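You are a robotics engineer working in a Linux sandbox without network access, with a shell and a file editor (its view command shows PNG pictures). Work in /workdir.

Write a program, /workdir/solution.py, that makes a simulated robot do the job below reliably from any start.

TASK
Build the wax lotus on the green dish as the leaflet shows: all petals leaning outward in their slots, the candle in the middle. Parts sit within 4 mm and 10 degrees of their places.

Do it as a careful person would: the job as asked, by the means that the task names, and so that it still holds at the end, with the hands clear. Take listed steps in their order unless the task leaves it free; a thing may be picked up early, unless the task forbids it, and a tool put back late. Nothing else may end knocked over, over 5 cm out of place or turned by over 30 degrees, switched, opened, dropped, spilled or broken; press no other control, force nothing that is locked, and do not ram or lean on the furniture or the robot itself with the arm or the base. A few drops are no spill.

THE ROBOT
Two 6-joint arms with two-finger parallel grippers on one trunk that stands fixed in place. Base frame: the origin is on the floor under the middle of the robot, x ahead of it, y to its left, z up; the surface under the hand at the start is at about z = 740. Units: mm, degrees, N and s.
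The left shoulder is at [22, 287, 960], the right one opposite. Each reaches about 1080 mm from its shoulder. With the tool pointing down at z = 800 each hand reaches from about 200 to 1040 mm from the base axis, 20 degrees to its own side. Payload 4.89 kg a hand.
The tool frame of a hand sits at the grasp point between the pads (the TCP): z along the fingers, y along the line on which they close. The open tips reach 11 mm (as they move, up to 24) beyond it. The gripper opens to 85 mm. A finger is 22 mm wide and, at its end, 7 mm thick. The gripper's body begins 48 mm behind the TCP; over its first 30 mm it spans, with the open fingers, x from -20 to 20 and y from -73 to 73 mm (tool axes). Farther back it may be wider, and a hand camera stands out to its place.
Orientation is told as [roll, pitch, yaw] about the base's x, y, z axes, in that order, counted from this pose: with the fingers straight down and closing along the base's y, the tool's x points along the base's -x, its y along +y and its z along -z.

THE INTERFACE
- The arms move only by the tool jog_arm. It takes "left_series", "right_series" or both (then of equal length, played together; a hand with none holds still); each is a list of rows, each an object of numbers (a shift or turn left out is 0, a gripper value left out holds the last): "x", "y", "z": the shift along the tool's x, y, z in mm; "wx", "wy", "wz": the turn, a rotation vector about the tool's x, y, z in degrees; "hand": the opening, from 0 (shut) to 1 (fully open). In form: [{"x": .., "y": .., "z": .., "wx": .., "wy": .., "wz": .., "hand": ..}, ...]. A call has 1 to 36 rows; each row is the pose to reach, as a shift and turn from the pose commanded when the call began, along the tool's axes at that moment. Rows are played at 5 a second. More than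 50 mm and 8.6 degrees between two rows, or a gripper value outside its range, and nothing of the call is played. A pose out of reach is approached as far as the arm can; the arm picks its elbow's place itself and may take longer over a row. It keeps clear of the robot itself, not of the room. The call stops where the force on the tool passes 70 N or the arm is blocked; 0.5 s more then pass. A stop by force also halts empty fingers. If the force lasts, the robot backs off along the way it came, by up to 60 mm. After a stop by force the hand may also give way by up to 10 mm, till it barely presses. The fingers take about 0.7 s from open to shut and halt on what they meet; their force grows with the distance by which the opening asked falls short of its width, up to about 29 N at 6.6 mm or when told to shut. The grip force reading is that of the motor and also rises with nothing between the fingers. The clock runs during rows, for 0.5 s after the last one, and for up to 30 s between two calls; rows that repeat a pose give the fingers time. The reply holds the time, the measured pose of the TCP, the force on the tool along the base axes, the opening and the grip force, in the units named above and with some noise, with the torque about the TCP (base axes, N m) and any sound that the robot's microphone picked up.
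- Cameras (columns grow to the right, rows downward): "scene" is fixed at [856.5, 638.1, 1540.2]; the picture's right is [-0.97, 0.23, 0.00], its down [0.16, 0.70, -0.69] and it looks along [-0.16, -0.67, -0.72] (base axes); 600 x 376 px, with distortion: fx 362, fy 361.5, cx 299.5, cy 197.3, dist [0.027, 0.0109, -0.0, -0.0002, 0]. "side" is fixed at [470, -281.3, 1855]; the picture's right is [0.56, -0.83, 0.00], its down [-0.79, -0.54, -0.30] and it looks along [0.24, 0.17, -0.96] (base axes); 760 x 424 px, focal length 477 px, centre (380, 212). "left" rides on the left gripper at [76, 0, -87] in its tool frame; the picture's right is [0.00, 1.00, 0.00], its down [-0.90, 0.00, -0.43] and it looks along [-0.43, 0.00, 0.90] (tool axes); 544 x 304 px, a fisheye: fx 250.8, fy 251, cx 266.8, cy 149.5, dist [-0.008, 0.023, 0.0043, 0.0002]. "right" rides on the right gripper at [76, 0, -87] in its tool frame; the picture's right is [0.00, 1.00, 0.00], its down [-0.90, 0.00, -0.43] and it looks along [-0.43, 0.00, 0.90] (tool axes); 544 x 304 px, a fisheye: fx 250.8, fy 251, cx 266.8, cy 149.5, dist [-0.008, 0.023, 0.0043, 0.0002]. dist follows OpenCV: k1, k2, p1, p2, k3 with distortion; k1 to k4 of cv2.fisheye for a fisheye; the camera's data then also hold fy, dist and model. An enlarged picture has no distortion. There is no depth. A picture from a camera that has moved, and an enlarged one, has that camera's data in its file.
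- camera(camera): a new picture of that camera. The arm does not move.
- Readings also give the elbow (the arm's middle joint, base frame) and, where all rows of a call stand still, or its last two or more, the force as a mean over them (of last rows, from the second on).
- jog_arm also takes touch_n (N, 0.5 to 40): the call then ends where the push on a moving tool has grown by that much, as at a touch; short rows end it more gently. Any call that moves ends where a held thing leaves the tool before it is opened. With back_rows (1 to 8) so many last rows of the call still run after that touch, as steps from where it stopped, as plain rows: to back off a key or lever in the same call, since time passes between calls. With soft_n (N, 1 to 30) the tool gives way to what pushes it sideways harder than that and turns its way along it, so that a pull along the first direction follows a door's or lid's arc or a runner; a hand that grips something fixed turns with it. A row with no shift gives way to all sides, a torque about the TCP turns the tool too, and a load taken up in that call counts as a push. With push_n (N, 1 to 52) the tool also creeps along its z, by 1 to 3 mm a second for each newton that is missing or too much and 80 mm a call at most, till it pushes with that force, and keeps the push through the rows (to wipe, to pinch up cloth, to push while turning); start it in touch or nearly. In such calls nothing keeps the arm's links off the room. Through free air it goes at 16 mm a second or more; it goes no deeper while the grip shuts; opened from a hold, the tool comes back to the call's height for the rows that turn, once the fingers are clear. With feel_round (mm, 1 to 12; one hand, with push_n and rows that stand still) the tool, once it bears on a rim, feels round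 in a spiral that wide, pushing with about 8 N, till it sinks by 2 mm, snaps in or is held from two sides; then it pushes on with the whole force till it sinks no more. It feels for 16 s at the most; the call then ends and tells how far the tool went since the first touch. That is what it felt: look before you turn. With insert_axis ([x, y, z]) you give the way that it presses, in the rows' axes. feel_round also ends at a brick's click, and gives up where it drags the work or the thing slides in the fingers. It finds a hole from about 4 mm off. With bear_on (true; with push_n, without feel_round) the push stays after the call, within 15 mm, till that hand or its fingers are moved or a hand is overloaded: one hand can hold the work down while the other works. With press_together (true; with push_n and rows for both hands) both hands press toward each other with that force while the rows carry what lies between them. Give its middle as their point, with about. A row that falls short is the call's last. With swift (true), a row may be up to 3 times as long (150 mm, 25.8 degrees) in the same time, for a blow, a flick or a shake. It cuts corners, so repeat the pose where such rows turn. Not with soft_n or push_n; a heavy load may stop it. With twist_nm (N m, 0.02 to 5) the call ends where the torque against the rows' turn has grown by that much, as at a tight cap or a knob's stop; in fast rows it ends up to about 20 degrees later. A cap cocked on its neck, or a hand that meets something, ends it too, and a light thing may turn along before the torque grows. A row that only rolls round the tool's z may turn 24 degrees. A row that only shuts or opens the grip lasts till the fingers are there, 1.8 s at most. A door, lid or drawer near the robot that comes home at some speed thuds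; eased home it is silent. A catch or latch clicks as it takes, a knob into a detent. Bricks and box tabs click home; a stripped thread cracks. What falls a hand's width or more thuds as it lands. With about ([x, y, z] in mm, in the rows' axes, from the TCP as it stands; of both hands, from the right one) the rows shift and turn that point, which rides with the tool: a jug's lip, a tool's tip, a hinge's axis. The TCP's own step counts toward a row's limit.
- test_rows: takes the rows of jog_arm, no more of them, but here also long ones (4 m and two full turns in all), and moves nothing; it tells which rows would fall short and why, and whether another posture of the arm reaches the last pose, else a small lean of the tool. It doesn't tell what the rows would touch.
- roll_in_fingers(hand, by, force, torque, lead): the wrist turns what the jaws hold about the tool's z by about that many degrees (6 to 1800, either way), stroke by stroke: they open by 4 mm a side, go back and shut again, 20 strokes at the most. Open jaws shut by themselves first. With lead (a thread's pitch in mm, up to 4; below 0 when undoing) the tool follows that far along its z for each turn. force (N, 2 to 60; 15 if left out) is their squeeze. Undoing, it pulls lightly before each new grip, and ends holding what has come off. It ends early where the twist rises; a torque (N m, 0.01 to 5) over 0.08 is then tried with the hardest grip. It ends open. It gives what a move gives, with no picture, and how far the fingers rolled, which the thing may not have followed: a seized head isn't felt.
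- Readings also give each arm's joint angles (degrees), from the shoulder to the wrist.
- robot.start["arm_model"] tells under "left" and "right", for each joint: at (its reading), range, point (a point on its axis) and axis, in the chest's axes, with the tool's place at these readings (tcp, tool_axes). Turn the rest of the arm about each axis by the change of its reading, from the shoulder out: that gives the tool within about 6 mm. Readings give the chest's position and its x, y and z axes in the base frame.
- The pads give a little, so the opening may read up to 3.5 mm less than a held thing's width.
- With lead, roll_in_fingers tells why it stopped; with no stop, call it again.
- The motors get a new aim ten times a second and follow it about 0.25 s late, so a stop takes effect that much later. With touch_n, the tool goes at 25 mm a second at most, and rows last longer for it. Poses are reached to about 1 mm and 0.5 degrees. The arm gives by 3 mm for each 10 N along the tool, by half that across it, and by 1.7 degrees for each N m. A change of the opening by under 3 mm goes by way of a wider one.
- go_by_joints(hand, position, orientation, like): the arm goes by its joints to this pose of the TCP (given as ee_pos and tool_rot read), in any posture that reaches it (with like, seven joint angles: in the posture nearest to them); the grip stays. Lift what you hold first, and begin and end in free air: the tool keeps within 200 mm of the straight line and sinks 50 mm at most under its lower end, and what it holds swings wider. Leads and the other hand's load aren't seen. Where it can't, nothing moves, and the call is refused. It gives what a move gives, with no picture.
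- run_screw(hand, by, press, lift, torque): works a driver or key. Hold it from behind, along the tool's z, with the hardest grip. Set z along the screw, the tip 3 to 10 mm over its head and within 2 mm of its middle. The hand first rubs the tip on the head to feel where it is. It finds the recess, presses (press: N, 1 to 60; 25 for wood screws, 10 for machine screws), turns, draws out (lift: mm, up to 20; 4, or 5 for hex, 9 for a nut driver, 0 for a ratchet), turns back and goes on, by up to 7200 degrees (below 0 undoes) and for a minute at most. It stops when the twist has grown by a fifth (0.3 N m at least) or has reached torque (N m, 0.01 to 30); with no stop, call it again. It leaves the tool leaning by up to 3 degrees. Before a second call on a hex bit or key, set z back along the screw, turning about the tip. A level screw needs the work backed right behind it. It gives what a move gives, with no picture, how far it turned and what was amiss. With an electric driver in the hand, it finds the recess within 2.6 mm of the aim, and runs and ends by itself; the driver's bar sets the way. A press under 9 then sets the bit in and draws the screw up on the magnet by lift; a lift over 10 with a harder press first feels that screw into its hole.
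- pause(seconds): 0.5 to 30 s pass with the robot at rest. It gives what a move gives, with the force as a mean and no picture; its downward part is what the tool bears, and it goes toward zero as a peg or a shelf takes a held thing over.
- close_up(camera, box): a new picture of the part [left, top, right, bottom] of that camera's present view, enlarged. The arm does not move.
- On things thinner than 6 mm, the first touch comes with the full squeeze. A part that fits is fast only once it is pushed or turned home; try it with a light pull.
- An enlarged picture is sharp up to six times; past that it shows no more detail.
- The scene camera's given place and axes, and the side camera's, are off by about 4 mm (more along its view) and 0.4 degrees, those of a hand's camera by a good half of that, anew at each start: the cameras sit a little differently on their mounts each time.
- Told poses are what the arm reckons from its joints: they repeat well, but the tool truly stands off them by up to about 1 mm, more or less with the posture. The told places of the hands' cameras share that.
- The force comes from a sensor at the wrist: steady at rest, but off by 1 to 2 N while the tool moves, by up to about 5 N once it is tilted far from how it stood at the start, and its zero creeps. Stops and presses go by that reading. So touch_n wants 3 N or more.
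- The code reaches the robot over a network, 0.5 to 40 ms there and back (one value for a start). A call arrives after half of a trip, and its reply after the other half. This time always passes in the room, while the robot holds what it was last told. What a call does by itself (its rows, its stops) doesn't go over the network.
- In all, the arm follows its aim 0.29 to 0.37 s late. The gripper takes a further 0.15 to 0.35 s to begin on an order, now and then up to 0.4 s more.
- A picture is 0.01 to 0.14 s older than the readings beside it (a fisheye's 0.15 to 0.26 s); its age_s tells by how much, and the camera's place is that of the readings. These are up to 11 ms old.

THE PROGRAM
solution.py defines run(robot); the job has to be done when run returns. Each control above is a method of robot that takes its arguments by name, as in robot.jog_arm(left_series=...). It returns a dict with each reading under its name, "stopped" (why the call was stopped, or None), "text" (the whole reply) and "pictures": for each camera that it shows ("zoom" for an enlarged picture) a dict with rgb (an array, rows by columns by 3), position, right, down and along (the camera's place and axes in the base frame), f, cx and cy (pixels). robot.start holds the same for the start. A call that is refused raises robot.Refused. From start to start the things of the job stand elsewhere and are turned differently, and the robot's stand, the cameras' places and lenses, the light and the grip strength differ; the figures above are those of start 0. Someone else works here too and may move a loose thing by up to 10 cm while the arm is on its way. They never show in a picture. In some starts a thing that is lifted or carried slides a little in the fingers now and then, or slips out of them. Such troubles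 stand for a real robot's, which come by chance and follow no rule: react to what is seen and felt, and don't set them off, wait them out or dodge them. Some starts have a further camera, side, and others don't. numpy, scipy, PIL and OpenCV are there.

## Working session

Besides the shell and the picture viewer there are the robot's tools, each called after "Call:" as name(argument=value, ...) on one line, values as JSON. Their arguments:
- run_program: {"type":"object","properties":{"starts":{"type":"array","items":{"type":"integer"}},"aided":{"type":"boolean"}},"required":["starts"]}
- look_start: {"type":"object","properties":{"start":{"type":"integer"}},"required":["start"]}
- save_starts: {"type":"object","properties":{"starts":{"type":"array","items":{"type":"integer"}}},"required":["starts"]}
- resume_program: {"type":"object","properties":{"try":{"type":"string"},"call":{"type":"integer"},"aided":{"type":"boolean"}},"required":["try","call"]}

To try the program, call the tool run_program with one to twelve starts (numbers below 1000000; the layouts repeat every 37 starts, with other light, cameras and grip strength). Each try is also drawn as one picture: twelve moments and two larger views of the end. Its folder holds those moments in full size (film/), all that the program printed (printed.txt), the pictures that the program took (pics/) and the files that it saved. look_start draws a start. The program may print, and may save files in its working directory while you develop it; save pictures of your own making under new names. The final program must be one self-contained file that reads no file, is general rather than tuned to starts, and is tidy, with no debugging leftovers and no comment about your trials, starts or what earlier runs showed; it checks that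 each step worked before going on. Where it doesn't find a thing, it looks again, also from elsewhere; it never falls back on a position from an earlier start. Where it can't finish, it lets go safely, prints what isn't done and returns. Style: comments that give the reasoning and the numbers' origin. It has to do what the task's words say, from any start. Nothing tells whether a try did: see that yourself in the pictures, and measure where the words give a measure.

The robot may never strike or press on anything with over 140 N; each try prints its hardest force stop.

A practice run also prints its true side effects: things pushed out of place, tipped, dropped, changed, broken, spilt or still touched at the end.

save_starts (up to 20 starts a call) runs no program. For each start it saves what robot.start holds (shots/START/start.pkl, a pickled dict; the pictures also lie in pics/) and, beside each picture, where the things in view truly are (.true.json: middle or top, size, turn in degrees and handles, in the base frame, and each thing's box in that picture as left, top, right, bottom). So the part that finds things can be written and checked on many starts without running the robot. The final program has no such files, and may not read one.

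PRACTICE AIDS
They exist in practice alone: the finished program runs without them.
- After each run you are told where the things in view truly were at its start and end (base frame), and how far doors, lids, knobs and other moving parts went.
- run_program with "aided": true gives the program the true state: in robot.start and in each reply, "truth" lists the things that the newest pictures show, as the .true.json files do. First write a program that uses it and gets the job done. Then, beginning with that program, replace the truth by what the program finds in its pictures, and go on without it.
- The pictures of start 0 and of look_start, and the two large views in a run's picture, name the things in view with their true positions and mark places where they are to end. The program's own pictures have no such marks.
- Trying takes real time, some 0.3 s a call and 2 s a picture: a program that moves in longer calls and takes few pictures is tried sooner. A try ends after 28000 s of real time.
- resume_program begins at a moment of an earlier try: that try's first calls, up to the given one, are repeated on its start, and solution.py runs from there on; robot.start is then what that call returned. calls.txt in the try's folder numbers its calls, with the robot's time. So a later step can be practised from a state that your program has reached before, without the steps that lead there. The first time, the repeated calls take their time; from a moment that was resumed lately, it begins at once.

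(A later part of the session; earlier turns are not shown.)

View /workdir/tmp/o.png

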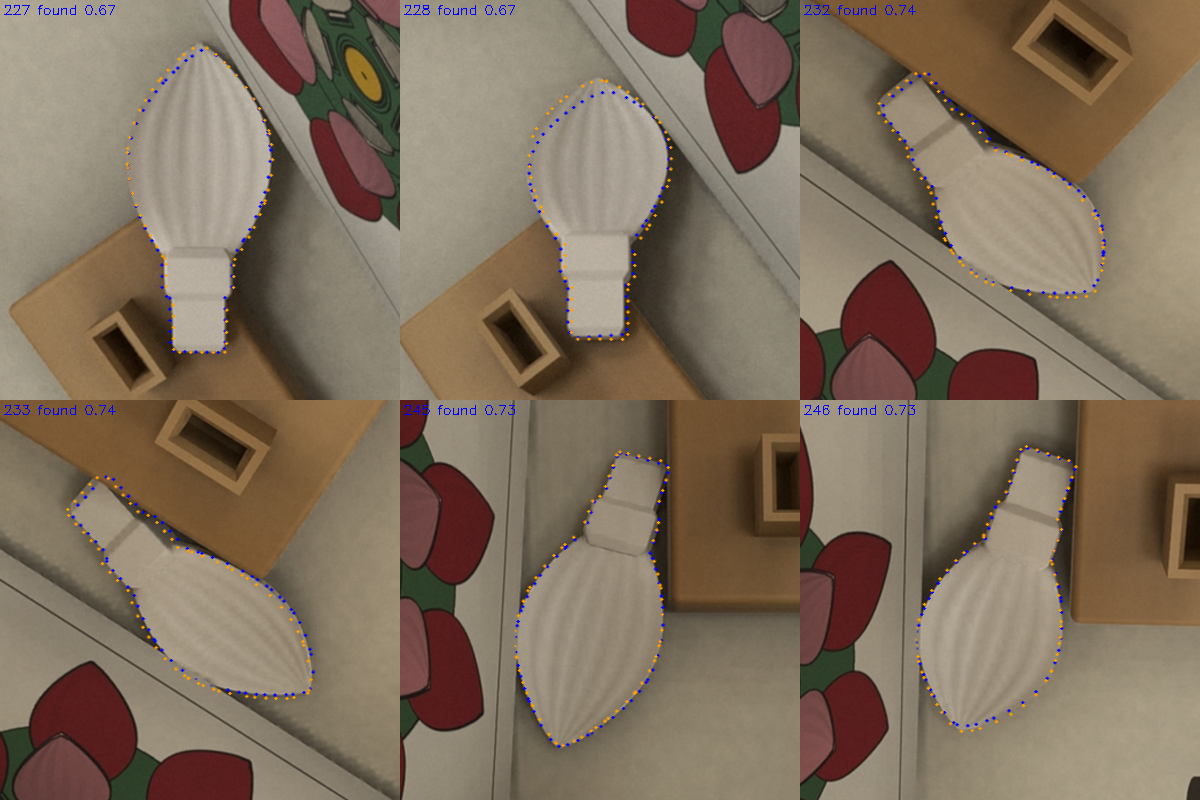

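```bash
cd /workdir; cat src/find.py | sed -n 1,230p
```

```text
# ---------------------------------------------------------------- finding things in pictures
class Thing:
    """Something on the table. colour names the test for its material; slot tells where it has been built in."""

    def __init__(self, kind, pose, shape=None):
        self.kind, self.colour, self.pose, self.shape = kind, kind, pose, shape or SHAPES[kind]
        self.views, self.quality, self.slot, self.moves = [], 1., None, 0

    def at(self, pose):
        """A copy at another pose."""
        other = copy.copy(self)
        other.pose = pose
        return other

    def in_any_light(self):
        """A copy with the looser colour test that white wax needs where it does not lie flat."""
        other = copy.copy(self)
        other.colour = 'pale' if self.kind == 'white' else self.kind
        return other

    @property
    def middle(self):
        return self.pose(self.shape.middle)

    @property
    def cloud(self):
        return self.pose(self.shape.cloud)

    @property
    def lowest(self):
        return self.pose(self.shape.vertices)[:, 2].min()

    def on_table(self):
        """Its pose, raised if the fit has let it sink into the table."""
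        return self.pose.shifted(UP * max(0, TABLE - self.lowest))

    def mask(self, view, margin_mm):
        mask = self.shape.silhouette(view.project(self.pose(self.shape.vertices)), view.size)[0]
        return cv2.dilate(mask, np.ones((2 * round(margin_mm * view.scale(self.middle)) + 1,) * 2)) > 0

    def shown(self, view):
        """The part of it that a view shows, from 0 to 1."""
        return view.shows(self.pose(self.shape.few)).mean()


def part_score(step, inside, outside):
    """A part's outline: a step in colour above the grain, its material inside and preferably none outside."""
    return np.sqrt(np.maximum(np.linalg.norm(step, axis=-1) - 0.03, 0)) * (0.15 + inside) * (1.1 - outside)


def outline_edges(view, thing, pose, reach_mm, pace_mm):
    """The shown outline points of a thing, where each was found in the picture, the normals, the scores."""
    scale = view.scale(pose(thing.shape.middle))
    points, normals = thing.shape.outline(view.project(pose(thing.shape.vertices)), pace_mm * scale)
    shown = view.shows(pose(points), 3)
    points, normals = points[shown], normals[shown]
    pixels = view.project(pose(points))
    if not len(points):
        return points, pixels, normals, np.zeros(0)
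    offsets, scores = find_edges(view, thing.colour, pixels, normals, max(1.5, reach_mm * scale), part_score)
    return points, pixels + normals * offsets[:, None], normals, scores


def fit(thing, views, reaches, spread=(8, 8, 8, 20, 20, 20), axes=np.eye(3), pivot=None, pace=3.):
    """A copy of the thing, moved until its outline lies on the edges in the views.

    spread tells how far it may be off, in mm along and degrees about the axes, which meet in the pivot.
    Three more values tell how far the last view may be off, if the other arm took it."""
    frame = Pose(axes, thing.middle if pivot is None else pivot)
    spread, local = np.array(spread, float), frame.inv() @ thing.pose

    def moved(x):
        if len(x) > 6:
            views[-1].pose = views[-1].mounted.shifted(x[6:])
        return frame @ Pose(turn(x[3:6]), x[:3]) @ local

    def misses(x):
        pose = moved(x)
        return np.concatenate([((view.project(pose(points[ok])) - pixels[ok]) * normals[ok]).sum(1) / view.scale(frame.p)
                               for view, (points, pixels, normals, scores) in zip(views, edges) for ok in [scores > 0.03]])

    x = 0 * spread
    for reach in reaches:
        edges = [outline_edges(view, thing, moved(x), reach, pace / view.scale(frame.p) ** 0.7) for view in views]
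        x = solve(misses, spread, reach / 2, x)
    fitted = thing.at(moved(x))
    fitted.views, fitted.quality = views, agreement(fitted, views)
    return fitted


def agreement(thing, views):
    """From 0 to 1: how much of the shown outline lies on edges, and how much of the inside has the right colour."""
    rim, face = [np.zeros(1)], [np.zeros(1)]
    for view in views:
        points, pixels, _, scores = outline_edges(view, thing, thing.pose, 2., 2.)
        off = np.linalg.norm(view.project(thing.pose(points)) - pixels, axis=1)
        rim.append(ramp(scores, 0.02, 0.1) / (1 + (off / (0.6 + 0.5 * view.scale(thing.middle))) ** 4))
        few = thing.pose(thing.shape.few)
        colour = view.sample(cv2.dilate(view.share(thing.colour), np.ones((3, 3))), view.project(few)[None])[0]
        face.append(colour[view.shows(few)])
    return np.concatenate(rim).mean() * math.sqrt(np.concatenate(face).mean())


# The way up, in a part's own frame, when it is left to itself: a petal lies on its tab's end and its tip.
RESTING = {'red': rot_x(42.4) @ UP, 'pink': rot_x(62) @ UP, 'white': rot_x(79.5) @ UP, 'candle': UP}


def guesses(kind, view, blob, distance, count):
    """Poses of a part that could explain a blob (a mask) which lies this far from the camera, best first.

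    The picture is resampled square to the blob's ray, 1.5 mm a cell. A pose scores for each bit of outline
    on the colour's border, and loses for outline off it and for inside points off the colour."""
    shape, ray = SHAPES[kind], unit(view.rays(np.argwhere(blob).mean(0)[::-1]))
    across = unit(cross(view.pose.R[:, 1], ray))
    frame = Pose(np.c_[across, cross(ray, across), ray], view.pose.p + ray * distance)
    grid = frame(plan_grid((0, 0), 135, 135, 1.5, 0))
    pixels = view.project(grid)
    colour = np.uint8(view.sample(view.share(kind), pixels) > 0.5)
    shown = view.shows(grid)
    depth = 1.5 * sum(cv2.distanceTransform(m, cv2.DIST_L2, 3) for m in (colour, 1 - colour))
    layers = np.float32([np.exp(-((depth - 1.4) / 2.5) ** 2) - np.where(colour, 0.3, 0.5), np.where(colour, 0.1, -0.8)])
    layers[:, ~shown] = 0
    spots = np.argwhere(cv2.dilate(view.sample(np.uint8(blob), pixels), np.ones((3, 3)))[40:-40:2, 40:-40:2]) * 2
    if not len(spots):
        return []
    turns, stencils = shape.stencils
    scores = stencils @ np.stack([layers[:, v:v + 81, u:u + 81].ravel() for v, u in spots], 1)
    ups = np.array(turns).transpose(0, 2, 1) @ frame.R[2]
    resting = np.nonzero(ups @ RESTING[kind] > 0.95)[0]             # the usual lie always gets its turn
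    poses = []
    for k in [*resting[np.argsort(-scores.max(1)[resting])[:6]], *np.argsort(-scores.max(1))[:600]]:
        R, middle = frame.R @ turns[k], grid[tuple(spots[scores[k].argmax()] + 40)]
        if all(np.linalg.norm(middle - other(shape.middle)) > 12 or np.trace(R.T @ other.R) < 2.7 for other in poses):
            poses.append(Pose(R, middle - R @ shape.middle))        # a trace of 2.7 is a turn of 32 degrees
            if len(poses) == count:
                break
    return poses


def seat(kind, pose, view, views):
    """Slide a guess along its ray, to the height over the table at which the views see most of its colour."""
    shape = SHAPES[kind]
    few, ray = pose(shape.few), unit(pose(shape.middle) - view.pose.p)
    heights = np.arange(0, 76, 3.)
    shifts = (TABLE + heights - pose(shape.vertices)[:, 2].min())[:, None] / ray[2] * ray
    colour = sum(other.sample(other.share(kind), other.project(few + shifts[:, None])).mean(1) for other in views)
    return pose.shifted(shifts[np.argmax(colour - heights / 1000)])


def best_views(thing, views, count=3):
    """A few views that show a thing well and from different sides; the newest are preferred."""
    ray = lambda view: unit(thing.middle - view.pose.p)
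    rated = {view: thing.shown(view) - ray(view)[2] + min(view.scale(thing.middle), 3) / 6
             for view in views if thing.shown(view) > 0.55 and ray(view)[2] < -0.45}
    chosen = []
    while rated and len(chosen) < count:
        chosen.append(max(rated, key=lambda v: rated[v] + min([40] + [angle(ray(v), ray(c)) for c in chosen]) / 50))
        del rated[chosen[-1]]
    return chosen


def likelihood(thing):
    """A fit's quality, with a bonus for the usual lie and a charge for sinking into the table."""
    usual = thing.pose.R[2] @ RESTING[thing.kind] > 0.97
    return thing.quality + 0.07 * usual - 0.03 * max(0, TABLE - 1.5 - thing.lowest)


def settled(thing):
    """A part in its usual lie on the bare table has only its place and its heading free; so fitted, it is more exact."""
    up = thing.pose.R @ RESTING[thing.kind]
    if angle(up, UP) > 9 or abs(thing.lowest - TABLE) > 3.5:
        return thing
    pivot = Pose(p=thing.middle)
    flat = thing.at(pivot @ Pose(turn(unit(cross(up, UP) + 1e-9) * angle(up, UP))) @ pivot.inv() @ thing.pose)
    flat = fit(flat.at(flat.pose.shifted(UP * (TABLE - flat.lowest))), thing.views, (2.5, 1.5, 1), (5, 5, 0.3, 0.01, 0.01, 3))
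    return flat if flat.quality > thing.quality - 0.05 else thing


def right_way_up(candle):
    """The candle's ends look alike but for the 10 mm of wick, which shows as fine detail beyond one of them."""
    def wick(thing):
        points = thing.pose(plan_grid((0, 0), 2, 2, 1, 0).reshape(-1, 1, 3) + UP * (CANDLE_HEIGHT + np.c_[5:10]))
        total = 0.
        for view in thing.views:
            bright, scale = view.colours()[..., 1], view.scale(thing.middle)
            total += view.sample(abs(blur(bright, 0.4 * scale) - blur(bright, 1.5 * scale)), view.project(points)).mean()
        return total

    ways = candle, candle.at(candle.pose @ Pose(rot_x(180), UP * CANDLE_HEIGHT))
    return max(ways, key=wick if abs(candle.pose.R[2, 2]) < 0.5 else lambda way: way.pose.R[2, 2])


def identify(kind, view, blob, views):
    """The part that explains a blob best in all views, or None."""
    distance = np.linalg.norm(view.meet(np.argwhere(blob)[::7, ::-1]).mean(0) - view.pose.p)
    trials = []
    for pose in guesses(kind, view, blob, distance, 12):
        thing = Thing(kind, seat(kind, pose, view, views))
        chosen = trials[0].views if trials and np.linalg.norm(trials[0].middle - thing.middle) < 25 else \
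            best_views(thing, views)
        if chosen:
            trials.append(fit(thing, chosen, (5, 3.5, 2), pace=4.))
    trials = [fit(t, t.views, (2.5, 1.5, 1)) for t in sorted(trials, key=likelihood)[-3:]]
    best = max((t for t in trials if t.lowest > TABLE - 5), key=likelihood, default=None)
    return best and settled(right_way_up(best) if kind == 'candle' else best)


def mosaic(views, image, grid):
    """The median, on a grid of points, of image(view) over the views that show each point."""
    stack = [np.where(view.shows(grid, 4), view.sample(image(view), view.project(grid)), np.inf) for view in views]
    stack = np.sort(stack, 0)
    middle = np.take_along_axis(stack, np.maximum(np.isfinite(stack).sum(0) - 1, 0)[None] // 2, 0)[0]
    return np.float32(np.where(np.isfinite(middle), middle, 0))


def find_rectangle(plan, grid, size, yaws, open_end=False):
    """Where a filled rectangle stands out most on a plan: its score from 0 to 1, and its pose on the table.

    With open_end, what lies beyond its far side does not count."""
    pace = grid[0, 1, 0] - grid[0, 0, 0]
    half = math.ceil((math.hypot(*size) / 2 + 15) / pace)
    padded = cv2.copyMakeBorder(plan, *[half] * 4, cv2.BORDER_CONSTANT)
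    best = (0., None)
    for yaw in yaws:
        local = plan_grid((0, 0), half * pace, half * pace, pace, 0) @ rot_z(yaw)
        out = (abs(local[..., :2]) - np.array(size) / 2).max(-1)
        inner, outer = (-20 < out) & (out < 0), (0 < out) & (out < 12) & ~(open_end & (local[..., 0] > size[0] / 2))
        pattern = np.float32(inner / inner.sum() - outer / outer.sum())
```

```bash
cd /workdir; for r in runs/017_start*; do echo == $r; python tmp/ep.py $(basename $r) | grep -v "push !" | head -12 | cut -c1-330; done 2>/dev/null | grep -v "^c[0-9]* push Fw" | head -60
```

```text
== runs/017_start14
c47 layi Fp.96v22 (518,-18,748) L edges 0.00 t2/60 [edges 0 w44] H.82v24 put3 srch8651 Fr.92v28 (787,46,752) L edges 0.74 t22/20 [edges 0 w50] H.89v30 S0:0.29 fl234/285 H.92v32 d12.6 H.85v33 in(-0.1,0.2,-11.7) seat.96v34 OK1
c209 Fr.94v70 (866,405,752) L edges 1.48 t22/20 [edges 0 w50] H.94v72 S1:0.61 fl191/230 H.93v74 d4.6 d12.8 H.87v75 in(0.2,0.3,-11.5) seat.94v76 OK7
c229 layi Fr.95v77 (789,262,758) L collar 3.58 t28/30 [collar 0 w15] H.85v79 put4 srch1651 Fr.95v83 (421,186,752) R edges 2.08 t2/40 [edges 1 w50] H.93v85 S3:1.45 fl24/25 H.85v87 d11.3 H.78v88 in(-0.2,1.6,-11.8) seat.93v89 OK8
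c432 layi Fp.95v140 (562,-274,761) R ends 3.94 t3/65 [ends 1 w78] H.92v142 put5 srch0151 Fp.97v146 (422,-84,748) L edges 4.20 t2/60 [edges 0 w44] H.82v148 SNone:inf M1.70 H.84v149 [tip 1 w6] H.92v152 S2:1.28 fl152/291 H.84v155 d11.1 H.89v156 in(0.3,0.2,-10.6) seat.91v157 OK14
c531 Fw.92v170 (465,-224,744) L edges 3.97 t0/80 T0.4 [edges 1 w32] H.64v172 SNone:inf M1.56 H.61v173 [tip 0 w6] H.62v176 S1:0.11 fl112/197 H.55v179 d3.9 d3.6 d11.7 H.49v180 in(0.5,-0.3,-11.7) seat.63v181 OK16
c712 fl58/249 seat.70v225 seat.66v225 seat.67v225 seat.73v225 seat.68v225 seat.87v225 a red part is not in its place a red part is not in its place srch0000 fl54/236 seat.70v231 seat.58v231 seat.65v231 seat.69v231 seat.64v231 seat.82v231 a red part is not in its place srch0000 fl55/240 seat.70v237 seat.62v237 seat.63v237 seat.68
c742 layi Fc.82v243 (652,5,814) R top 0.01 t0/0 [top 1 w22] H.47v245 put6 srch1001 srch1001
c768 layi Fw.72v252 (662,-24,802) L tip 2.57 t15/10 [tip 0 w6] H.43v254 put5 srch1011 srch0011 Fw.67v261 (420,-82,747) R collar 4.62 t5/110 [collar 1 w15] H.60v263 SNone:inf M0.62 H.68v264 [tip 0 w5] H.66v267 S4:0.09 fl75/154 H.53v270 d11.2 H.46v271 in(-0.7,0.2,-11.1) seat.78v272 OK19
c861 fl55/232 seat.71v280 seat.70v280 seat.70v280 seat.74v280 seat.89v280 seat.71v280 a red part is not in its place srch0000 fl43/251 seat.69v286 seat.59v286 seat.66v286 seat.68v286 seat.85v286 seat.63v286 the lotus is built
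== runs/017_start17
c47 layi Fp.98v22 (725,-108,749) L collar 2.24 t18/60 T-0.9 [collar 1 w15] H.91v24 put4 srch8651
c69 layi Fw.91v28 (890,-9,744) R collar 2.08 t0/80 T-0.1 [collar 1 w15] H.46v30 put5 srch8651 Fr.94v34 (708,148,786) R edges 0.01 t3/0 [edges 1 w50] H.89v36 S0:0.00 fl471/492 H.90v38 d12.6 H.85v39 in(-0.1,0.4,-11.9) seat.97v40 OK1
c252 layi Fr.95v83
c256 push Fr.97v85 push [887.7 246.6 759.3] [838.6 271.6 777. ] [ 51.1 -29.5 0. ] pushed 39.06 [ 0.3 -0.3 1.4] srch1651 Fr.95v90 (894,242,758) L collar 10.60 t25/30 [collar 1 w15] H.81v92 SNone:inf M4.31 H.76v93 [edges 0 w50] H.80v96 S3:3.42 fl257/429 H.66v99 show  H.91v100 S3:3.37 fl250/425 H.64v103 d11.8 H.48v104 in(0.0,0.3,-1
c434 layi Fp.96v141 (801,-354,749) R collar 3.83 t27/60 T-1.2 [collar 3 w15] H.75v143 put4 srch0151 Fp.94v147 (551,-145,748) L edges 3.01 t32/30 T0.0 [edges 0 w44] H.89v149 S3:1.03 fl126/190 H.86v151 d11.0 H.83v152 in(0.6,0.6,-11.0) seat.91v153 OK14
c521 Fw.83v166 (860,-121,754) R collar 6.68 t13/80 [collar 1 w15] H.66v168 SNone:inf M0.13 !STOP stopped in row 9 (right hand): the held thing left the tool; !SOUND ['heard: thud'] !the white part has left the fingers
c623 layi Fw.83v200 (900,-161,756) R collar 5.93 t5/60 [collar 1 w15] H.76v202 put3 srch0021 Fw.93v206 (551,-145,744) L edges 3.97 t0/80 T-0.1 [edges 1 w32] H.70v208 SNone:inf M1.54 H.63v209 [tip 0 w6] H.64v212 S3:0.11 fl110/169 H.59v215 d11.9 H.49v216 in(0.4,0.0,-11.6) seat.73v217 OK18
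c716 layi Fw.94v228
== runs/017_start19
c69 layi Fp.98v29 (630,11,748) R edges 0.00 t2/60 [edges 0 w43] H.87v31 put2 srch7651 Fr.94v35 (897,2,752) L collar 5.47 t17/60 [collar 0 w15] H.89v37 SNone:inf M0.66 H.97v38 [edges 1 w50] H.90v41 S2:0.30 fl353/486 H.73v44 show  H.89v45 S2:0.32 fl351/486 H.89v48 d12.3 H.88v49 in(-0.4,0.2,-12.1) seat.98v50 OK2
c167 Fr.97v58 (891,185,759) L edges 3.14 t7/30 [edges 8 w10] !the grasp on the red part failed
c267 layi Fr.94v91 (886,189,759) L collar 2.06 t25/30 [collar 0 w15] H.96v93 put4 srch1651 Fr.93v97 (520,105,752) R edges 1.48 t22/20 [edges 1 w50] H.94v99 S3:0.50 fl163/204 H.93v101 d12.5 H.86v102 in(-0.4,0.4,-12.1) seat.95v103 OK8
c381 Fp.88v125 (822,-501,748) R edges 3.01 t32/30 T0.0 [edges 0 w44] !STOP stopped in row 7 (right hand): the held thing left the tool; !the pink part has left the fingers
c438 layi Fp.97v145 (676,-432,754) R collar 5.35 t13/80 [collar 0 w16] H.89v147(2mm 17deg) !STOP stopped in row 12 (right hand): the held thing left the tool !SOUND ['heard: thud'] !the pink part has left the fingers
c482 push Fp.97v158 push [1019.3 -257.2 748.3] [ 977.2 -276.9 768. ] [59. 0. 0.] pushed 0.00 [ 0.5 0.1 -1. ] srch0151
c510 layi Fp.96v169 (1058,-254,749) R side 3.71 t40/100 [side 1 w5] H.86v171 put6 srch0151 Fp.97v175 (513,-149,748) R edges 3.02 t32/30 T-0.3 [edges 1 w44] H.90v177 S5:1.57 fl121/174 H.82v179 d10.9 H.78v180 in(-0.3,1.4,-11.3) seat.94v181 OK14
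c557 Fw.94v182 (922,-183,744) R edges 6.54 t0/80 T0.1 [edges 0 w32] H.65v184 SNone:inf M1.16 H.70v185 [tip 0 w6] H.53v188 S0:0.24 fl159/251 H.41v191 show  H.60v192 S0:0.24 fl167/255 H.55v195 d-0.7 d-0.7 d-0.7 d1.6 d-0.8 d-0.6 d-0.8 d-0.7 d-1.4 d9.9 H.43v196 in(2.8,0.6,-9.7) seat.79v197 OK15
c730 layi Fw.80v233 (866,-433,744) R ends 3.43 t0/79 T-0.5 [ends 1 w68] H.79v235 !STOP stopped in row 14 (right hand): the held thing left the tool !the white part has left the fingers
c751 layi Fw.92v239 (725,-63,803) L edges 4.87 t4/0 [edges 1 w32] H.48v241 put5 srch0121 srch0021 Fw.77v248 (525,-93,745) R collar 4.78 t5/100 T-0.2 [collar 0 w15] H.41v250 SNone:inf M0.73 H.69v251 [tip 1 w5] H.57v254 S3:0.18 fl93/168 H.57v257 show  H.56v258 S3:0.11 fl103/173 H.48v261 d-2.3 d-2.2 d-2.0 d-2.1 d-2.3 d-2.1 d-2.1 d-
== runs/017_start2
c47 layi Fw.91v22 (689,-102,744) L edges 0.05 t0/80 T0.2 [edges 0 w32] H.70v24 put2 srch8651 Fr.95v28 (782,93,752) L edges 1.16 t32/10 [edges 0 w50] H.93v30 S1:0.06 fl311/384 H.90v32 d12.6 H.79v33 in(0.0,0.2,-11.9) seat.80v34 OK1
c167 Fr.91v56 (463,199,752) L edges 1.62 t12/30 [edges 1 w50] H.95v58 S2:0.82 fl92/122 H.91v60 d3.8 d12.3 H.84v61 in(0.2,1.0,-11.8) seat.93v62 OK5
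c192 Fr.97v63 (795,312,758) L edges 3.19 t24/12 [edges 1 w50] H.92v65 S5:1.67 fl300/377 H.88v67 d4.2 d12.9 H.90v68 in(0.1,1.5,-12.6) seat.98v69 OK6
c380 layi Fp.96v122 (693,-356,749) R collar 4.05 t27/60 T-0.6 [collar 1 w15] H.92v124 put4 srch0251 Fp.97v128 (421,-174,748) L edges 4.20 t2/60 [edges 1 w44] H.82v130 SNone:inf M1.70 H.89v131 [tip 1 w6] H.92v134 S1:1.26 fl178/297 H.76v137 d11.5 H.77v138 in(0.1,-0.1,-11.3) seat.93v139 OK13
c441 layi Fp.95v140 (655,-463,749) R collar 5.13 t13/60 [collar 1 w16] H.89v142 put3 srch0151 Fp.97v146 (420,-175,748) L edges 3.02 t32/30 T-0.1 [edges 1 w44] H.90v148 S5:1.32 fl125/176 H.77v150 d11.1 H.75v151 in(0.4,0.9,-11.2) seat.92v152 OK14
== runs/017_start4
c69 layi Fp.96v29 (461,-93,748) R edges 0.00 t2/60 [edges 1 w43] H.87v31 put4 srch7651 Fr.93v35 (413,56,752) L edges 0.74 t22/20 [edges 1 w50] H.93v37 S2:0.30 fl205/251 H.90v39 d12.6 H.85v40 in(-0.3,0.5,-12.1) seat.92v41 OK2
c168 Fr.93v56 (535,322,758) L edges 4.90 t15/21 [edges 6 w12] !the grasp on the red part failed
c249 push Fr.95v82 push [532.4 316.2 758.3] [542.4 276.7 777. ] [ 0. 65. 0.] pushed 54.50 [-0.7 -0.5 -0.8] srch1651
c265 push Fr.95v87 push [532.4 320.7 758.3] [547. 281. 777.] [-17.3 64.7 0. ] pushed 51.06 [-0.6 0.2 -1. ] srch1651
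c281 push Fr.95v92 push [532.1 332.7 758.4] [546.2 291.6 777. ] [-16.8 62.8 0. ] pushed 44.67 [-0.2 0. 0.2] srch1651
c297 layi Fr.95v97 (531,346,758) L collar 2.05 t25/30 [collar 1 w15] H.82v99 put4 srch1651 Fr.79v103 (371,136,752) R edges 1.49 t22/20 [edges 1 w50] H.93v105 S3:0.64 fl169/213 H.94v107 d12.6 H.85v108 in(-0.4,-0.1,-11.9) seat.95v109 OK8
c576 Fw.91v182 (830,-311,744) R edges 6.40 t0/80 T0.7 [edges 1 w32] H.87v184 SNone:inf M1.57 H.71v185 Minf !no way to pass the white part over
c717 layi Fw.67v227 (778,-169,754) R collar 5.18 t31/130 [collar 2 w0] !the grasp on the white part failed
== runs/017_start5
c47 layi Fp.81v22 (573,-190,748) R edges 0.00 t2/60 [edges 1 w44] H.84v24 put4 srch8651
c68 layi Fw.94v28 (715,-206,752) R collar 1.52 t3/70 [collar 0 w15] H.59v30 put5 srch8651
c89 layi Fw.89v34 (500,-105,744) L edges 0.05 t0/80 T-0.6 [edges 1 w32] H.68v36 put2 srch8651 Fr.97v40 (622,65,758) L edges 0.65 t13/20 [edges 0 w50] H.88v42 S1:0.33 fl215/246 H.86v44 d12.1 H.87v45 in(-0.1,0.2,-11.8) seat.93v46 OK1
c140 Fr.93v47 (398,-38,752) R edges 0.75 t22/20 [edges 1 w50] H.91v49 S3:0.31 fl220/258 H.93v51 d4.3 d12.7 H.88v52 in(-0.3,0.9,-12.1) seat.95v53 OK2
c166 Fr.97v54 (779,132,758) L edges 2.96 t24/12 [edges 6 w11] !the grasp on the red part failed
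c295 push Fr.96v94 push [773.5 122.2 758.7] [726.8 136.6 777. ] [ 60.9 -16.3 0. ] pushed 0.38 [-0.2 -0.2 1.2] srch1651
c311 layi Fr.91v99 (825,122,752) L side 4.15 t34/86 [side 1 w4] H.83v101 put5 srch1651 Fr.97v105 (400,-45,753) R collar 7.18 t17/61 [collar 1 w16] H.83v107 SNone:inf M1.99 H.94v108 [edges 0 w50] H.91v111 S0:1.23 fl349/400 H.89v114 d12.0 H.85v115 in(-0.3,0.3,-11.5) seat.95v116 OK8
== runs/017_start6
c210 layi Fw.91v71 (909,71,746) L collar 3.30 t18/60 T0.0 [collar 1 w15] H.66v73 put3 srch1651
c231 layi Fr.87v77 (880,100,752) L side 3.33 t34/86 [side 1 w4] H.74v79 put4 srch1651 Fr.97v83 (478,-41,752) L collar 6.49 t17/61 [collar 1 w16] H.83v85 SNone:inf M1.25 H.93v86 [edges 1 w50] H.90v89 S3:0.49 fl311/404 H.91v92 d11.4 H.90v93 in(-0.3,0.4,-11.6) seat.98v94 OK8
c648 layi Fw.77v210 (895,-110,751) R ends 2.83 t10/98 T-0.6 [ends 0 w68] H.68v212 put4 srch0011 Fw.80v216 (518,-86,745) R collar 4.86 t6/100 T-0.2 [collar 0 w15] H.57v218 SNone:inf M0.78 H.74v219 [tip 1 w5] H.68v222 S4:0.08 fl83/152 H.49v225 d11.3 H.54v226 in(0.6,0.1,-10.9) seat.75v227 OK19
== runs/017_start9
c47 layi Fp.95v22 (797,22,748) L collar 1.51 t2/60 [collar 1 w15] H.94v24 put3 srch8651
c68 layi Fc.90v28 (823,-76,783) R top 0.01 t0/0 [top 0 w22] H.81v30 put6 srch8651 Fr.93v34 (665,92,752) R edges 1.23 t22/20 [edges 1 w50] H.92v36 S0:0.27 fl249/262 H.90v38 d12.2 H.89v39 in(-0.4,0.4,-12.0) seat.96v40 OK1
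```

```bash
cd /workdir; grep -n "c7[0-4][0-9] " runs/017_start14/log.txt | grep -E "seated|##|flower" | cut -c1-170 | head -90
```

```text
397:  1478  2336 c706 seated candle q 0.86 views [224] moved [-1.4 -0.2  1.1] [-0.4  1.   1.9] up [-0.2 -0.1 10. ] low 30.09
398:  1478  2336 c706 ## candle part 20 is in place
399:  1488  2348 c712 flower 58 249 0.67 [-0.6  0.2 -0.7]
400:  1488  2349 c712 seated red q 0.90 views [225, 226, 227] moved [-0.3 -0.1  0.2] [0.4 1.4 0.3] up [-0.2 -0.8 10. ] low 13.54
401:  1488  2349 c712 seated red q 0.90 views [225, 226, 227] moved [ 0.3 -0.5 -0.2] [0.  0.9 0.3] up [-0.2 -0.9 10. ] low 13.23
402:  1488  2349 c712 seated red q 0.86 views [225, 226, 227] moved [ 3.  -2.2  1.7] [-1.6 -3.7 -0.9] up [ 0.7 -1.1  9.9] low 14.93
403:  1488  2349 c712 seated red q 0.82 views [225, 226, 227] moved [ 1.  -1.5  1.4] [-0.7 -0.9 -0.3] up [ 0.2 -1.   9.9] low 14.81
404:  1488  2349 c712 seated red q 0.83 views [225, 226, 227] moved [0.7 0.3 0.4] [ 0.4 -0.4  0.6] up [ 0.1 -0.8 10. ] low 13.81
405:  1488  2349 c712 seated red q 0.89 views [225, 226, 227] moved [-0.2  1.  -0.7] [1.3 0.9 1. ] up [-0.2 -0.6 10. ] low 12.62
406:  1488  2349 c712 seated red q 0.88 views [225, 226, 227] moved [-1.9 -0.6  0.4] [-0.3  2.5  0.7] up [-0.5 -0.9  9.9] low 13.65
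407:  1488  2349 c712 seated red q 0.90 views [225, 226, 227] moved [-3.5 -1.7  1.5] [-1.   3.7 -0.1] up [-0.6 -1.   9.9] low 14.65
408:  1488  2349 c712 seated pink q 0.93 views [225, 226, 227] moved [-0.6  0.9  0.1] [ 1.1  0.1 -0.1] up [-0.  -0.7 10. ] low 21.44
409:  1488  2349 c712 seated pink q 0.84 views [225, 226, 227] moved [-0.7  0.3  0.5] [0.  0.3 0.2] up [-0.1 -0.9 10. ] low 21.87
410:  1488  2349 c712 seated pink q 0.91 views [225, 226, 227] moved [ 1.  -0.2 -0.1] [ 0.1 -0.1  0.1] up [ 0.  -0.9 10. ] low 21.38
411:  1488  2349 c712 seated pink q 0.89 views [225, 226, 227] moved [0.8 1.1 0.5] [ 0.6 -0.3 -0.1] up [ 0.1 -0.8 10. ] low 21.85
412:  1488  2349 c712 seated pink q 0.87 views [225, 226, 227] moved [-0.2  0.2  0.4] [ 0.8 -0.1 -0.8] up [ 0.  -0.7 10. ] low 21.81
413:  1488  2350 c712 seated pink q 0.91 views [225, 226, 227] moved [0.4 0.9 0.3] [0.7 0.2 0.2] up [-0.  -0.7 10. ] low 21.69
414:  1488  2350 c712 seated white q 0.70 views [225, 226, 227] moved [-0.1  1.3 -0.4] [1.4 0.1 0.6] up [-0.  -0.6 10. ] low 28.94
415:  1488  2350 c712 seated white q 0.66 views [225, 226, 227] moved [1.  0.8 0. ] [ 0.4 -0.2 -0.8] up [ 0.1 -0.8 10. ] low 29.38
416:  1488  2350 c712 seated white q 0.67 views [225, 226, 227] moved [-0.2  0.4  0.9] [0.2 0.4 0.3] up [-0.1 -0.8 10. ] low 30.22
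417:  1488  2350 c712 seated white q 0.73 views [225, 226, 227] moved [-0.2  2.   0.4] [ 1.5  0.9 -0.2] up [-0.2 -0.6 10. ] low 29.64
418:  1488  2350 c712 seated white q 0.68 views [225, 226, 227] moved [0.1 1.  0.1] [ 1.4  0.1 -0.9] up [-0.  -0.6 10. ] low 29.45
419:  1488  2350 c712 seated candle q 0.87 views [225, 226, 227] moved [ 1.  -1.5  1.2] [-1.5 -0.7  3.5] up [ 0.1 -0.3 10. ] low 30.14
420:  1488  2350 c712 ## a red part is not in its place
421:  1488  2350 c712 ## a red part is not in its place
423:  1513  2378 c724 flower 54 236 0.61 [-0.7  0.2 -0.8]
424:  1513  2378 c724 seated red q 0.86 views [231, 232, 233] moved [-0.4  0.2  0.1] [0.8 2.  0.6] up [-0.4 -0.7 10. ] low 13.34
425:  1513  2378 c724 seated red q 0.85 views [231, 232, 233] moved [ 0.7 -0.5 -0.3] [ 0.2 -0.2 -0.8] up [ 0.  -0.8 10. ] low 13.20
426:  1513  2378 c724 seated red q 0.76 views [231, 232, 233] moved [ 1.9 -1.3  1.8] [-0.1 -1.7  0.1] up [ 0.3 -0.9 10. ] low 15.18
427:  1513  2378 c724 seated red q 0.77 views [231, 232, 233] moved [0.1 0.3 1. ] [ 1.9 -0.  -0.8] up [ 0.  -0.5 10. ] low 14.45
428:  1513  2378 c724 seated red q 0.79 views [231, 232, 233] moved [ 1.3 -0.1  0.6] [-0.3 -2.2 -0.8] up [ 0.4 -0.9 10. ] low 13.83
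429:  1513  2378 c724 seated red q 0.89 views [231, 232, 233] moved [-0.2  1.1 -1. ] [1.3 0.8 0.8] up [-0.2 -0.7 10. ] low 12.28
430:  1513  2378 c724 seated red q 0.88 views [231, 232, 233] moved [-1.2 -0.1 -0.2] [0.3 2.  1.2] up [-0.4 -0.8 10. ] low 13.08
431:  1513  2378 c724 seated red q 0.82 views [231, 232, 233] moved [-4.1 -1.7  1.7] [-0.8  3.8 -1. ] up [-0.6 -1.   9.9] low 14.91
432:  1513  2378 c724 seated pink q 0.88 views [231, 232, 233] moved [-0.8  0.7  0.3] [ 0.9  0.2 -0. ] up [-0.  -0.7 10. ] low 21.63
433:  1513  2378 c724 seated pink q 0.81 views [231, 232, 233] moved [-0.7  0.5  0.2] [0.2 0.2 0.2] up [-0.  -0.8 10. ] low 21.57
434:  1513  2378 c724 seated pink q 0.83 views [231, 232, 233] moved [ 0.7 -0.6  0.2] [-0.2  0.1 -0.5] up [-0.  -0.9 10. ] low 21.70
435:  1513  2378 c724 seated pink q 0.81 views [231, 232, 233] moved [0.6 1.3 0.5] [ 0.7 -0.2 -0.3] up [ 0.  -0.8 10. ] low 21.85
436:  1513  2378 c724 seated pink q 0.80 views [231, 232, 233] moved [0.2 0.2 0.7] [ 1.1 -0.3 -0.1] up [ 0.  -0.7 10. ] low 22.10
437:  1513  2378 c724 seated pink q 0.85 views [231, 232, 233] moved [0.3 1.3 0.2] [1.1 0.5 0.7] up [-0.1 -0.7 10. ] low 21.49
438:  1513  2379 c724 seated white q 0.70 views [231, 232, 233] moved [-0.1  0.8 -0.6] [ 1.  -0.   0.2] up [-0.  -0.7 10. ] low 28.82
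439:  1513  2379 c724 seated white q 0.58 views [231, 232, 233] moved [1.3 0.3 0.3] [ 0.1 -0.6 -1.4] up [ 0.1 -0.9 10. ] low 29.59
440:  1513  2379 c724 seated white q 0.65 views [231, 232, 233] moved [0.1 0.4 0.4] [0.1 0.4 0.3] up [-0.1 -0.9 10. ] low 29.79
441:  1513  2379 c724 seated white q 0.69 views [231, 232, 233] moved [-0.2  1.8  0.4] [ 1.3  1.1 -0.7] up [-0.2 -0.7 10. ] low 29.60
442:  1513  2379 c724 seated white q 0.64 views [231, 232, 233] moved [0.1 0.9 0.3] [ 1.6  0.3 -0.5] up [-0.  -0.6 10. ] low 29.68
443:  1513  2379 c724 seated candle q 0.82 views [231, 232, 233] moved [ 1.1 -1.5  1.5] [-1.5 -0.7  3.5] up [ 0.1 -0.3 10. ] low 30.34
444:  1513  2379 c724 ## a red part is not in its place
446:  1537  2406 c736 flower 55 240 0.64 [-0.7  0.  -1.1]
447:  1537  2406 c736 seated red q 0.85 views [237, 238, 239] moved [-1.1 -0.7  0.7] [-0.3  2.4  0.5] up [-0.4 -0.9  9.9] low 13.92
448:  1537  2406 c736 seated red q 0.81 views [237, 238, 239] moved [-0.2 -0.6 -0.1] [-0.3  0.4 -1.3] up [-0.  -0.9 10. ] low 13.31
449:  1537  2406 c736 seated red q 0.77 views [237, 238, 239] moved [ 3.4 -2.2  2.3] [-1.6 -4.  -0.4] up [ 0.7 -1.1  9.9] low 15.47
450:  1537  2406 c736 seated red q 0.76 views [237, 238, 239] moved [ 0.2 -0.7  1. ] [ 0.7 -0.1 -1.2] up [ 0.  -0.8 10. ] low 14.51
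451:  1537  2406 c736 seated red q 0.79 views [237, 238, 239] moved [ 1.1 -0.2  0.2] [-0.5 -2.7 -1.1] up [ 0.5 -0.9  9.9] low 13.39
452:  1537  2406 c736 seated red q 0.89 views [237, 238, 239] moved [-0.5  1.  -1.3] [1.3 0.8 0.4] up [-0.2 -0.6 10. ] low 12.05
453:  1537  2406 c736 seated red q 0.86 views [237, 238, 239] moved [-1.5 -0.3 -0.3] [0.3 2.2 0.9] up [-0.4 -0.8 10. ] low 12.96
454:  1537  2406 c736 seated red q 0.86 views [237, 238, 239] moved [-3.4 -2.9  1.8] [-2.5  3.2 -0.7] up [-0.5 -1.3  9.9] low 15.10
455:  1537  2406 c736 seated pink q 0.89 views [237, 238, 239] moved [-0.8  1.  -0.3] [ 1.1  0.4 -0.2] up [-0.1 -0.7 10. ] low 21.05
456:  1537  2406 c736 seated pink q 0.79 views [237, 238, 239] moved [-0.8  0.4 -0.1] [0.2 0.3 0.3] up [-0.1 -0.8 10. ] low 21.23
457:  1537  2406 c736 seated pink q 0.84 views [237, 238, 239] moved [ 0.1 -0.6  0.1] [-0.7  0.9 -0. ] up [-0.2 -1.   9.9] low 21.46
458:  1537  2406 c736 seated pink q 0.78 views [237, 238, 239] moved [0.4 1.4 0.4] [ 0.7 -0.   0. ] up [ 0.  -0.7 10. ] low 21.73
459:  1537  2406 c736 seated pink q 0.81 views [237, 238, 239] moved [0.2 0.3 0.2] [ 1.  -0.1 -0.4] up [ 0.  -0.7 10. ] low 21.58
460:  1537  2407 c736 seated pink q 0.83 views [237, 238, 239] moved [-0.1  1.   0.1] [0.7 0.7 0.5] up [-0.1 -0.7 10. ] low 21.43
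461:  1537  2407 c736 seated white q 0.70 views [237, 238, 239] moved [ 0.1  1.  -0.9] [ 1.1  0.  -0.2] up [ 0.  -0.7 10. ] low 28.53
462:  1537  2407 c736 seated white q 0.62 views [237, 238, 239] moved [ 1.2  0.3 -0.1] [-0.2 -0.8 -1.7] up [ 0.2 -0.9 10. ] low 29.25
463:  1537  2407 c736 seated white q 0.63 views [237, 238, 239] moved [ 0.3  0.5 -0.6] [0.4 0.1 0.5] up [-0.  -0.8 10. ] low 28.79
464:  1537  2407 c736 seated white q 0.68 views [237, 238, 239] moved [-0.2  1.8  0.2] [ 1.3  0.9 -0.4] up [-0.2 -0.6 10. ] low 29.44
465:  1537  2407 c736 seated white q 0.67 views [237, 238, 239] moved [-0.1  1.3  0.2] [ 1.6  0.4 -0.7] up [-0.1 -0.6 10. ] low 29.55
466:  1537  2407 c736 seated candle q 0.84 views [237, 238, 239] moved [ 1.3 -0.9  0.9] [-0.8 -0.9  3.6] up [ 0.2 -0.2 10. ] low 29.88
467:  1537  2407 c736 ## a red part is not in its place
468:  1537  2407 c736 ## a red part is not in its place
470:  1549  2430 c742 ## laying a candle part down elsewhere
```

```bash
cd /workdir; python tmp/ep.py 017_start19 all 550 950 | cut -c1-900; grep -n "c5[89][0-9] \|c6[01][0-9] " runs/017_start19/log.txt | cut -c1-170
```

```text
c550 H.78v180 in(-0.3,1.4,-11.3) seat.94v181 OK14
c557 Fw.94v182 (922,-183,744) R edges 6.54 t0/80 T0.1 [edges 0 w32] H.65v184 SNone:inf M1.16 H.70v185 [tip 0 w6] H.53v188 S0:0.24 fl159/251 H.41v191 show  H.60v192 S0:0.24 fl167/255 H.55v195 d-0.7 d-0.7 d-0.7 d1.6 d-0.8 d-0.6 d-0.8 d-0.7 d-1.4 d9.9 H.43v196 in(2.8,0.6,-9.7) seat.79v197 OK15
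c624 Fw.88v198 (783,-369,753) R edges 3.59 t34/30 [edges 0 w32] H.79v200 S2:1.88 fl141/234 H.65v202 d11.0 H.61v203 in(-0.3,1.0,-11.3) seat.66v204 OK16
c647 Fw.85v205 (927,-341,744) R collar 4.67 t0/80 T0.1 [collar 1 w15] H.54v207 SNone:inf M0.66 H.65v208 [tip 1 w6] H.58v211 S1:0.05 fl135/210 H.46v214 show  H.55v215 S1:0.10 fl126/212 H.44v218 d10.4 H.53v219 in(0.3,0.0,-10.3) seat.78v220 OK17
c696 Fw.88v221 (963,-335,745) R collar 5.82 t5/80 T-0.1 [collar 1 w15] H.84v223 SNone:inf M0.64 H.70v224 [tip 0 w5] H.57v227 S3:0.08 fl93/167 H.56v230 d11.4 H.43v231 in(-0.3,-0.0,-11.3) seat.76v232 OK18
c730 layi Fw.80v233 (866,-433,744) R ends 3.43 t0/79 T-0.5 [ends 1 w68] H.79v235 !STOP stopped in row 14 (right hand): the held thing left the tool !the white part has left the fingers
c751 srch0111
c751 layi Fw.92v239 (725,-63,803) L edges 4.87 t4/0 [edges 1 w32] H.48v241 put5 srch0121 srch0021 Fw.77v248 (525,-93,745) R collar 4.78 t5/100 T-0.2 [collar 0 w15] H.41v250 SNone:inf M0.73 H.69v251 [tip 1 w5] H.57v254 S3:0.18 fl93/168 H.57v257 show  H.56v258 S3:0.11 fl103/173 H.48v261 d-2.3 d-2.2 d-2.0 d-2.1 d-2.3 d-2.1 d-2.1 d-
c870 Fw.93v268 (513,68,744) R edges 3.97 t0/80 T0.1 [edges 0 w32] H.67v270 SNone:inf M1.45 H.73v271 [tip 1 w6] H.59v274 S4:0.06 fl79/137 H.46v277 show  H.60v278 S4:0.11 fl87/147 H.43v281 d10.5 H.33v282 in(0.1,-0.0,-10.4) seat.72v283 OK19
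c919 Fc.85v284 (893,-78,783) R top 0.00 t0/0 [top 0 w22] H.69v286 S0:0.00 fl47/107 H.71v288 d17.3 H.60v289 in(-0.4,0.4,-17.2) seat.86v290 OK20
c943 fl91/227 seat.76v291 seat.75v291 seat.72v291 seat.89v291 seat.93v291 seat.95v291 seat.92v291 seat.96v291 seat.75v291 seat.71v291 the lotus is built
321:  1361  2127 c580 flower 159 251 0.64 [-0.2 -0.1 -0.4]
322:  1366  2135 c583 dish [ 0.1 -0.3 -0. ] 151 238
323:  1366  2135 c583 held white q 0.41 views [191] moved [ 0.5  2.4 -0.7] [ 2.1 -0.7  0.4] up [ 0.1  0.4 10. ] low 65.36
324:  1366  2135 c583 aim [ 0.1 -0.2 25.2] [-0.1 -0.  -0.2]
325:  1368  2140 c584 show
326:  1376  2156 c588 held white q 0.60 views [192, 193] moved [ 0.5  2.7 -0.3] [ 2.3 -1.3 -0.1] up [-1.5  8.7  4.7] low 144.40
327:  1379  2161 c589 slot 0 0.24
328:  1384  2172 c591 flower 167 255 0.63 [-0.2 -0.3 -0.2]
329:  1388  2181 c594 dish [ 0.  -0.1  0.4] 154 240
330:  1388  2181 c594 held white q 0.55 views [195] moved [-3.  -0.2 -0.5] [-0.1  2.2 -0.5] up [-0.4 -0.  10. ] low 65.37
331:  1388  2181 c594 aim [-0.8 -0.2 24.7] [ 0.1  0.  -0.2]
332:  1393  2190 c597 down 0.00 0.00 -0.70 0.00 [ 0.8 -0.7  1.1]
333:  1395  2197 c599 down 0.00 1.00 -0.72 0.00 [ 0.7 -0.3  0.6]
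334:  1398  2203 c601 down 0.00 -1.00 -0.70 0.00 [ 1.1 -1.1  0.9]
335:  1400  2209 c603 down 1.20 0.00 1.62 0.00 [ 1.  -1.3  0.8]
336:  1403  2215 c605 down -1.20 0.00 -0.78 0.00 [ 0.9 -1.5  0.8]
337:  1405  2221 c607 down 0.00 0.00 -0.60 3.50 [ 0.1 -0.4  0.8]
338:  1408  2226 c609 down 0.00 0.00 -0.83 -3.50 [-0.2 -1.   1. ]
339:  1410  2232 c611 down 0.00 2.00 -0.71 0.00 [ 0.4 -0.6  1.6]
340:  1413  2238 c613 down 0.00 -2.00 -1.35 0.00 [ 0.2 -0.5  0.7]
341:  1416  2248 c615 down 2.40 0.00 9.95 0.00 [ 0.3 -0.5  0.1]
342:  1416  2250 c616 dish [-0.1 -0.3  0.1] 145 238
343:  1416  2250 c616 held white q 0.43 views [196] moved [-3.1 -0.5 -0.3] [-0.4  2.3 -0.6] up [-0.4 -0.  10. ] low 30.93
344:  1416  2250 c616 in [ 2.8  0.6 -9.7] [ 0.3  0.  -0. ]
345:  1421  2260 c619 seated white q 0.79 views [197] moved [ 0.7 -0.2 -1. ] [0.9 1.2 4.4] up [-0.3 -0.7 10. ] low 28.34
346:  1421  2260 c619 ## white part 15 is in place
```

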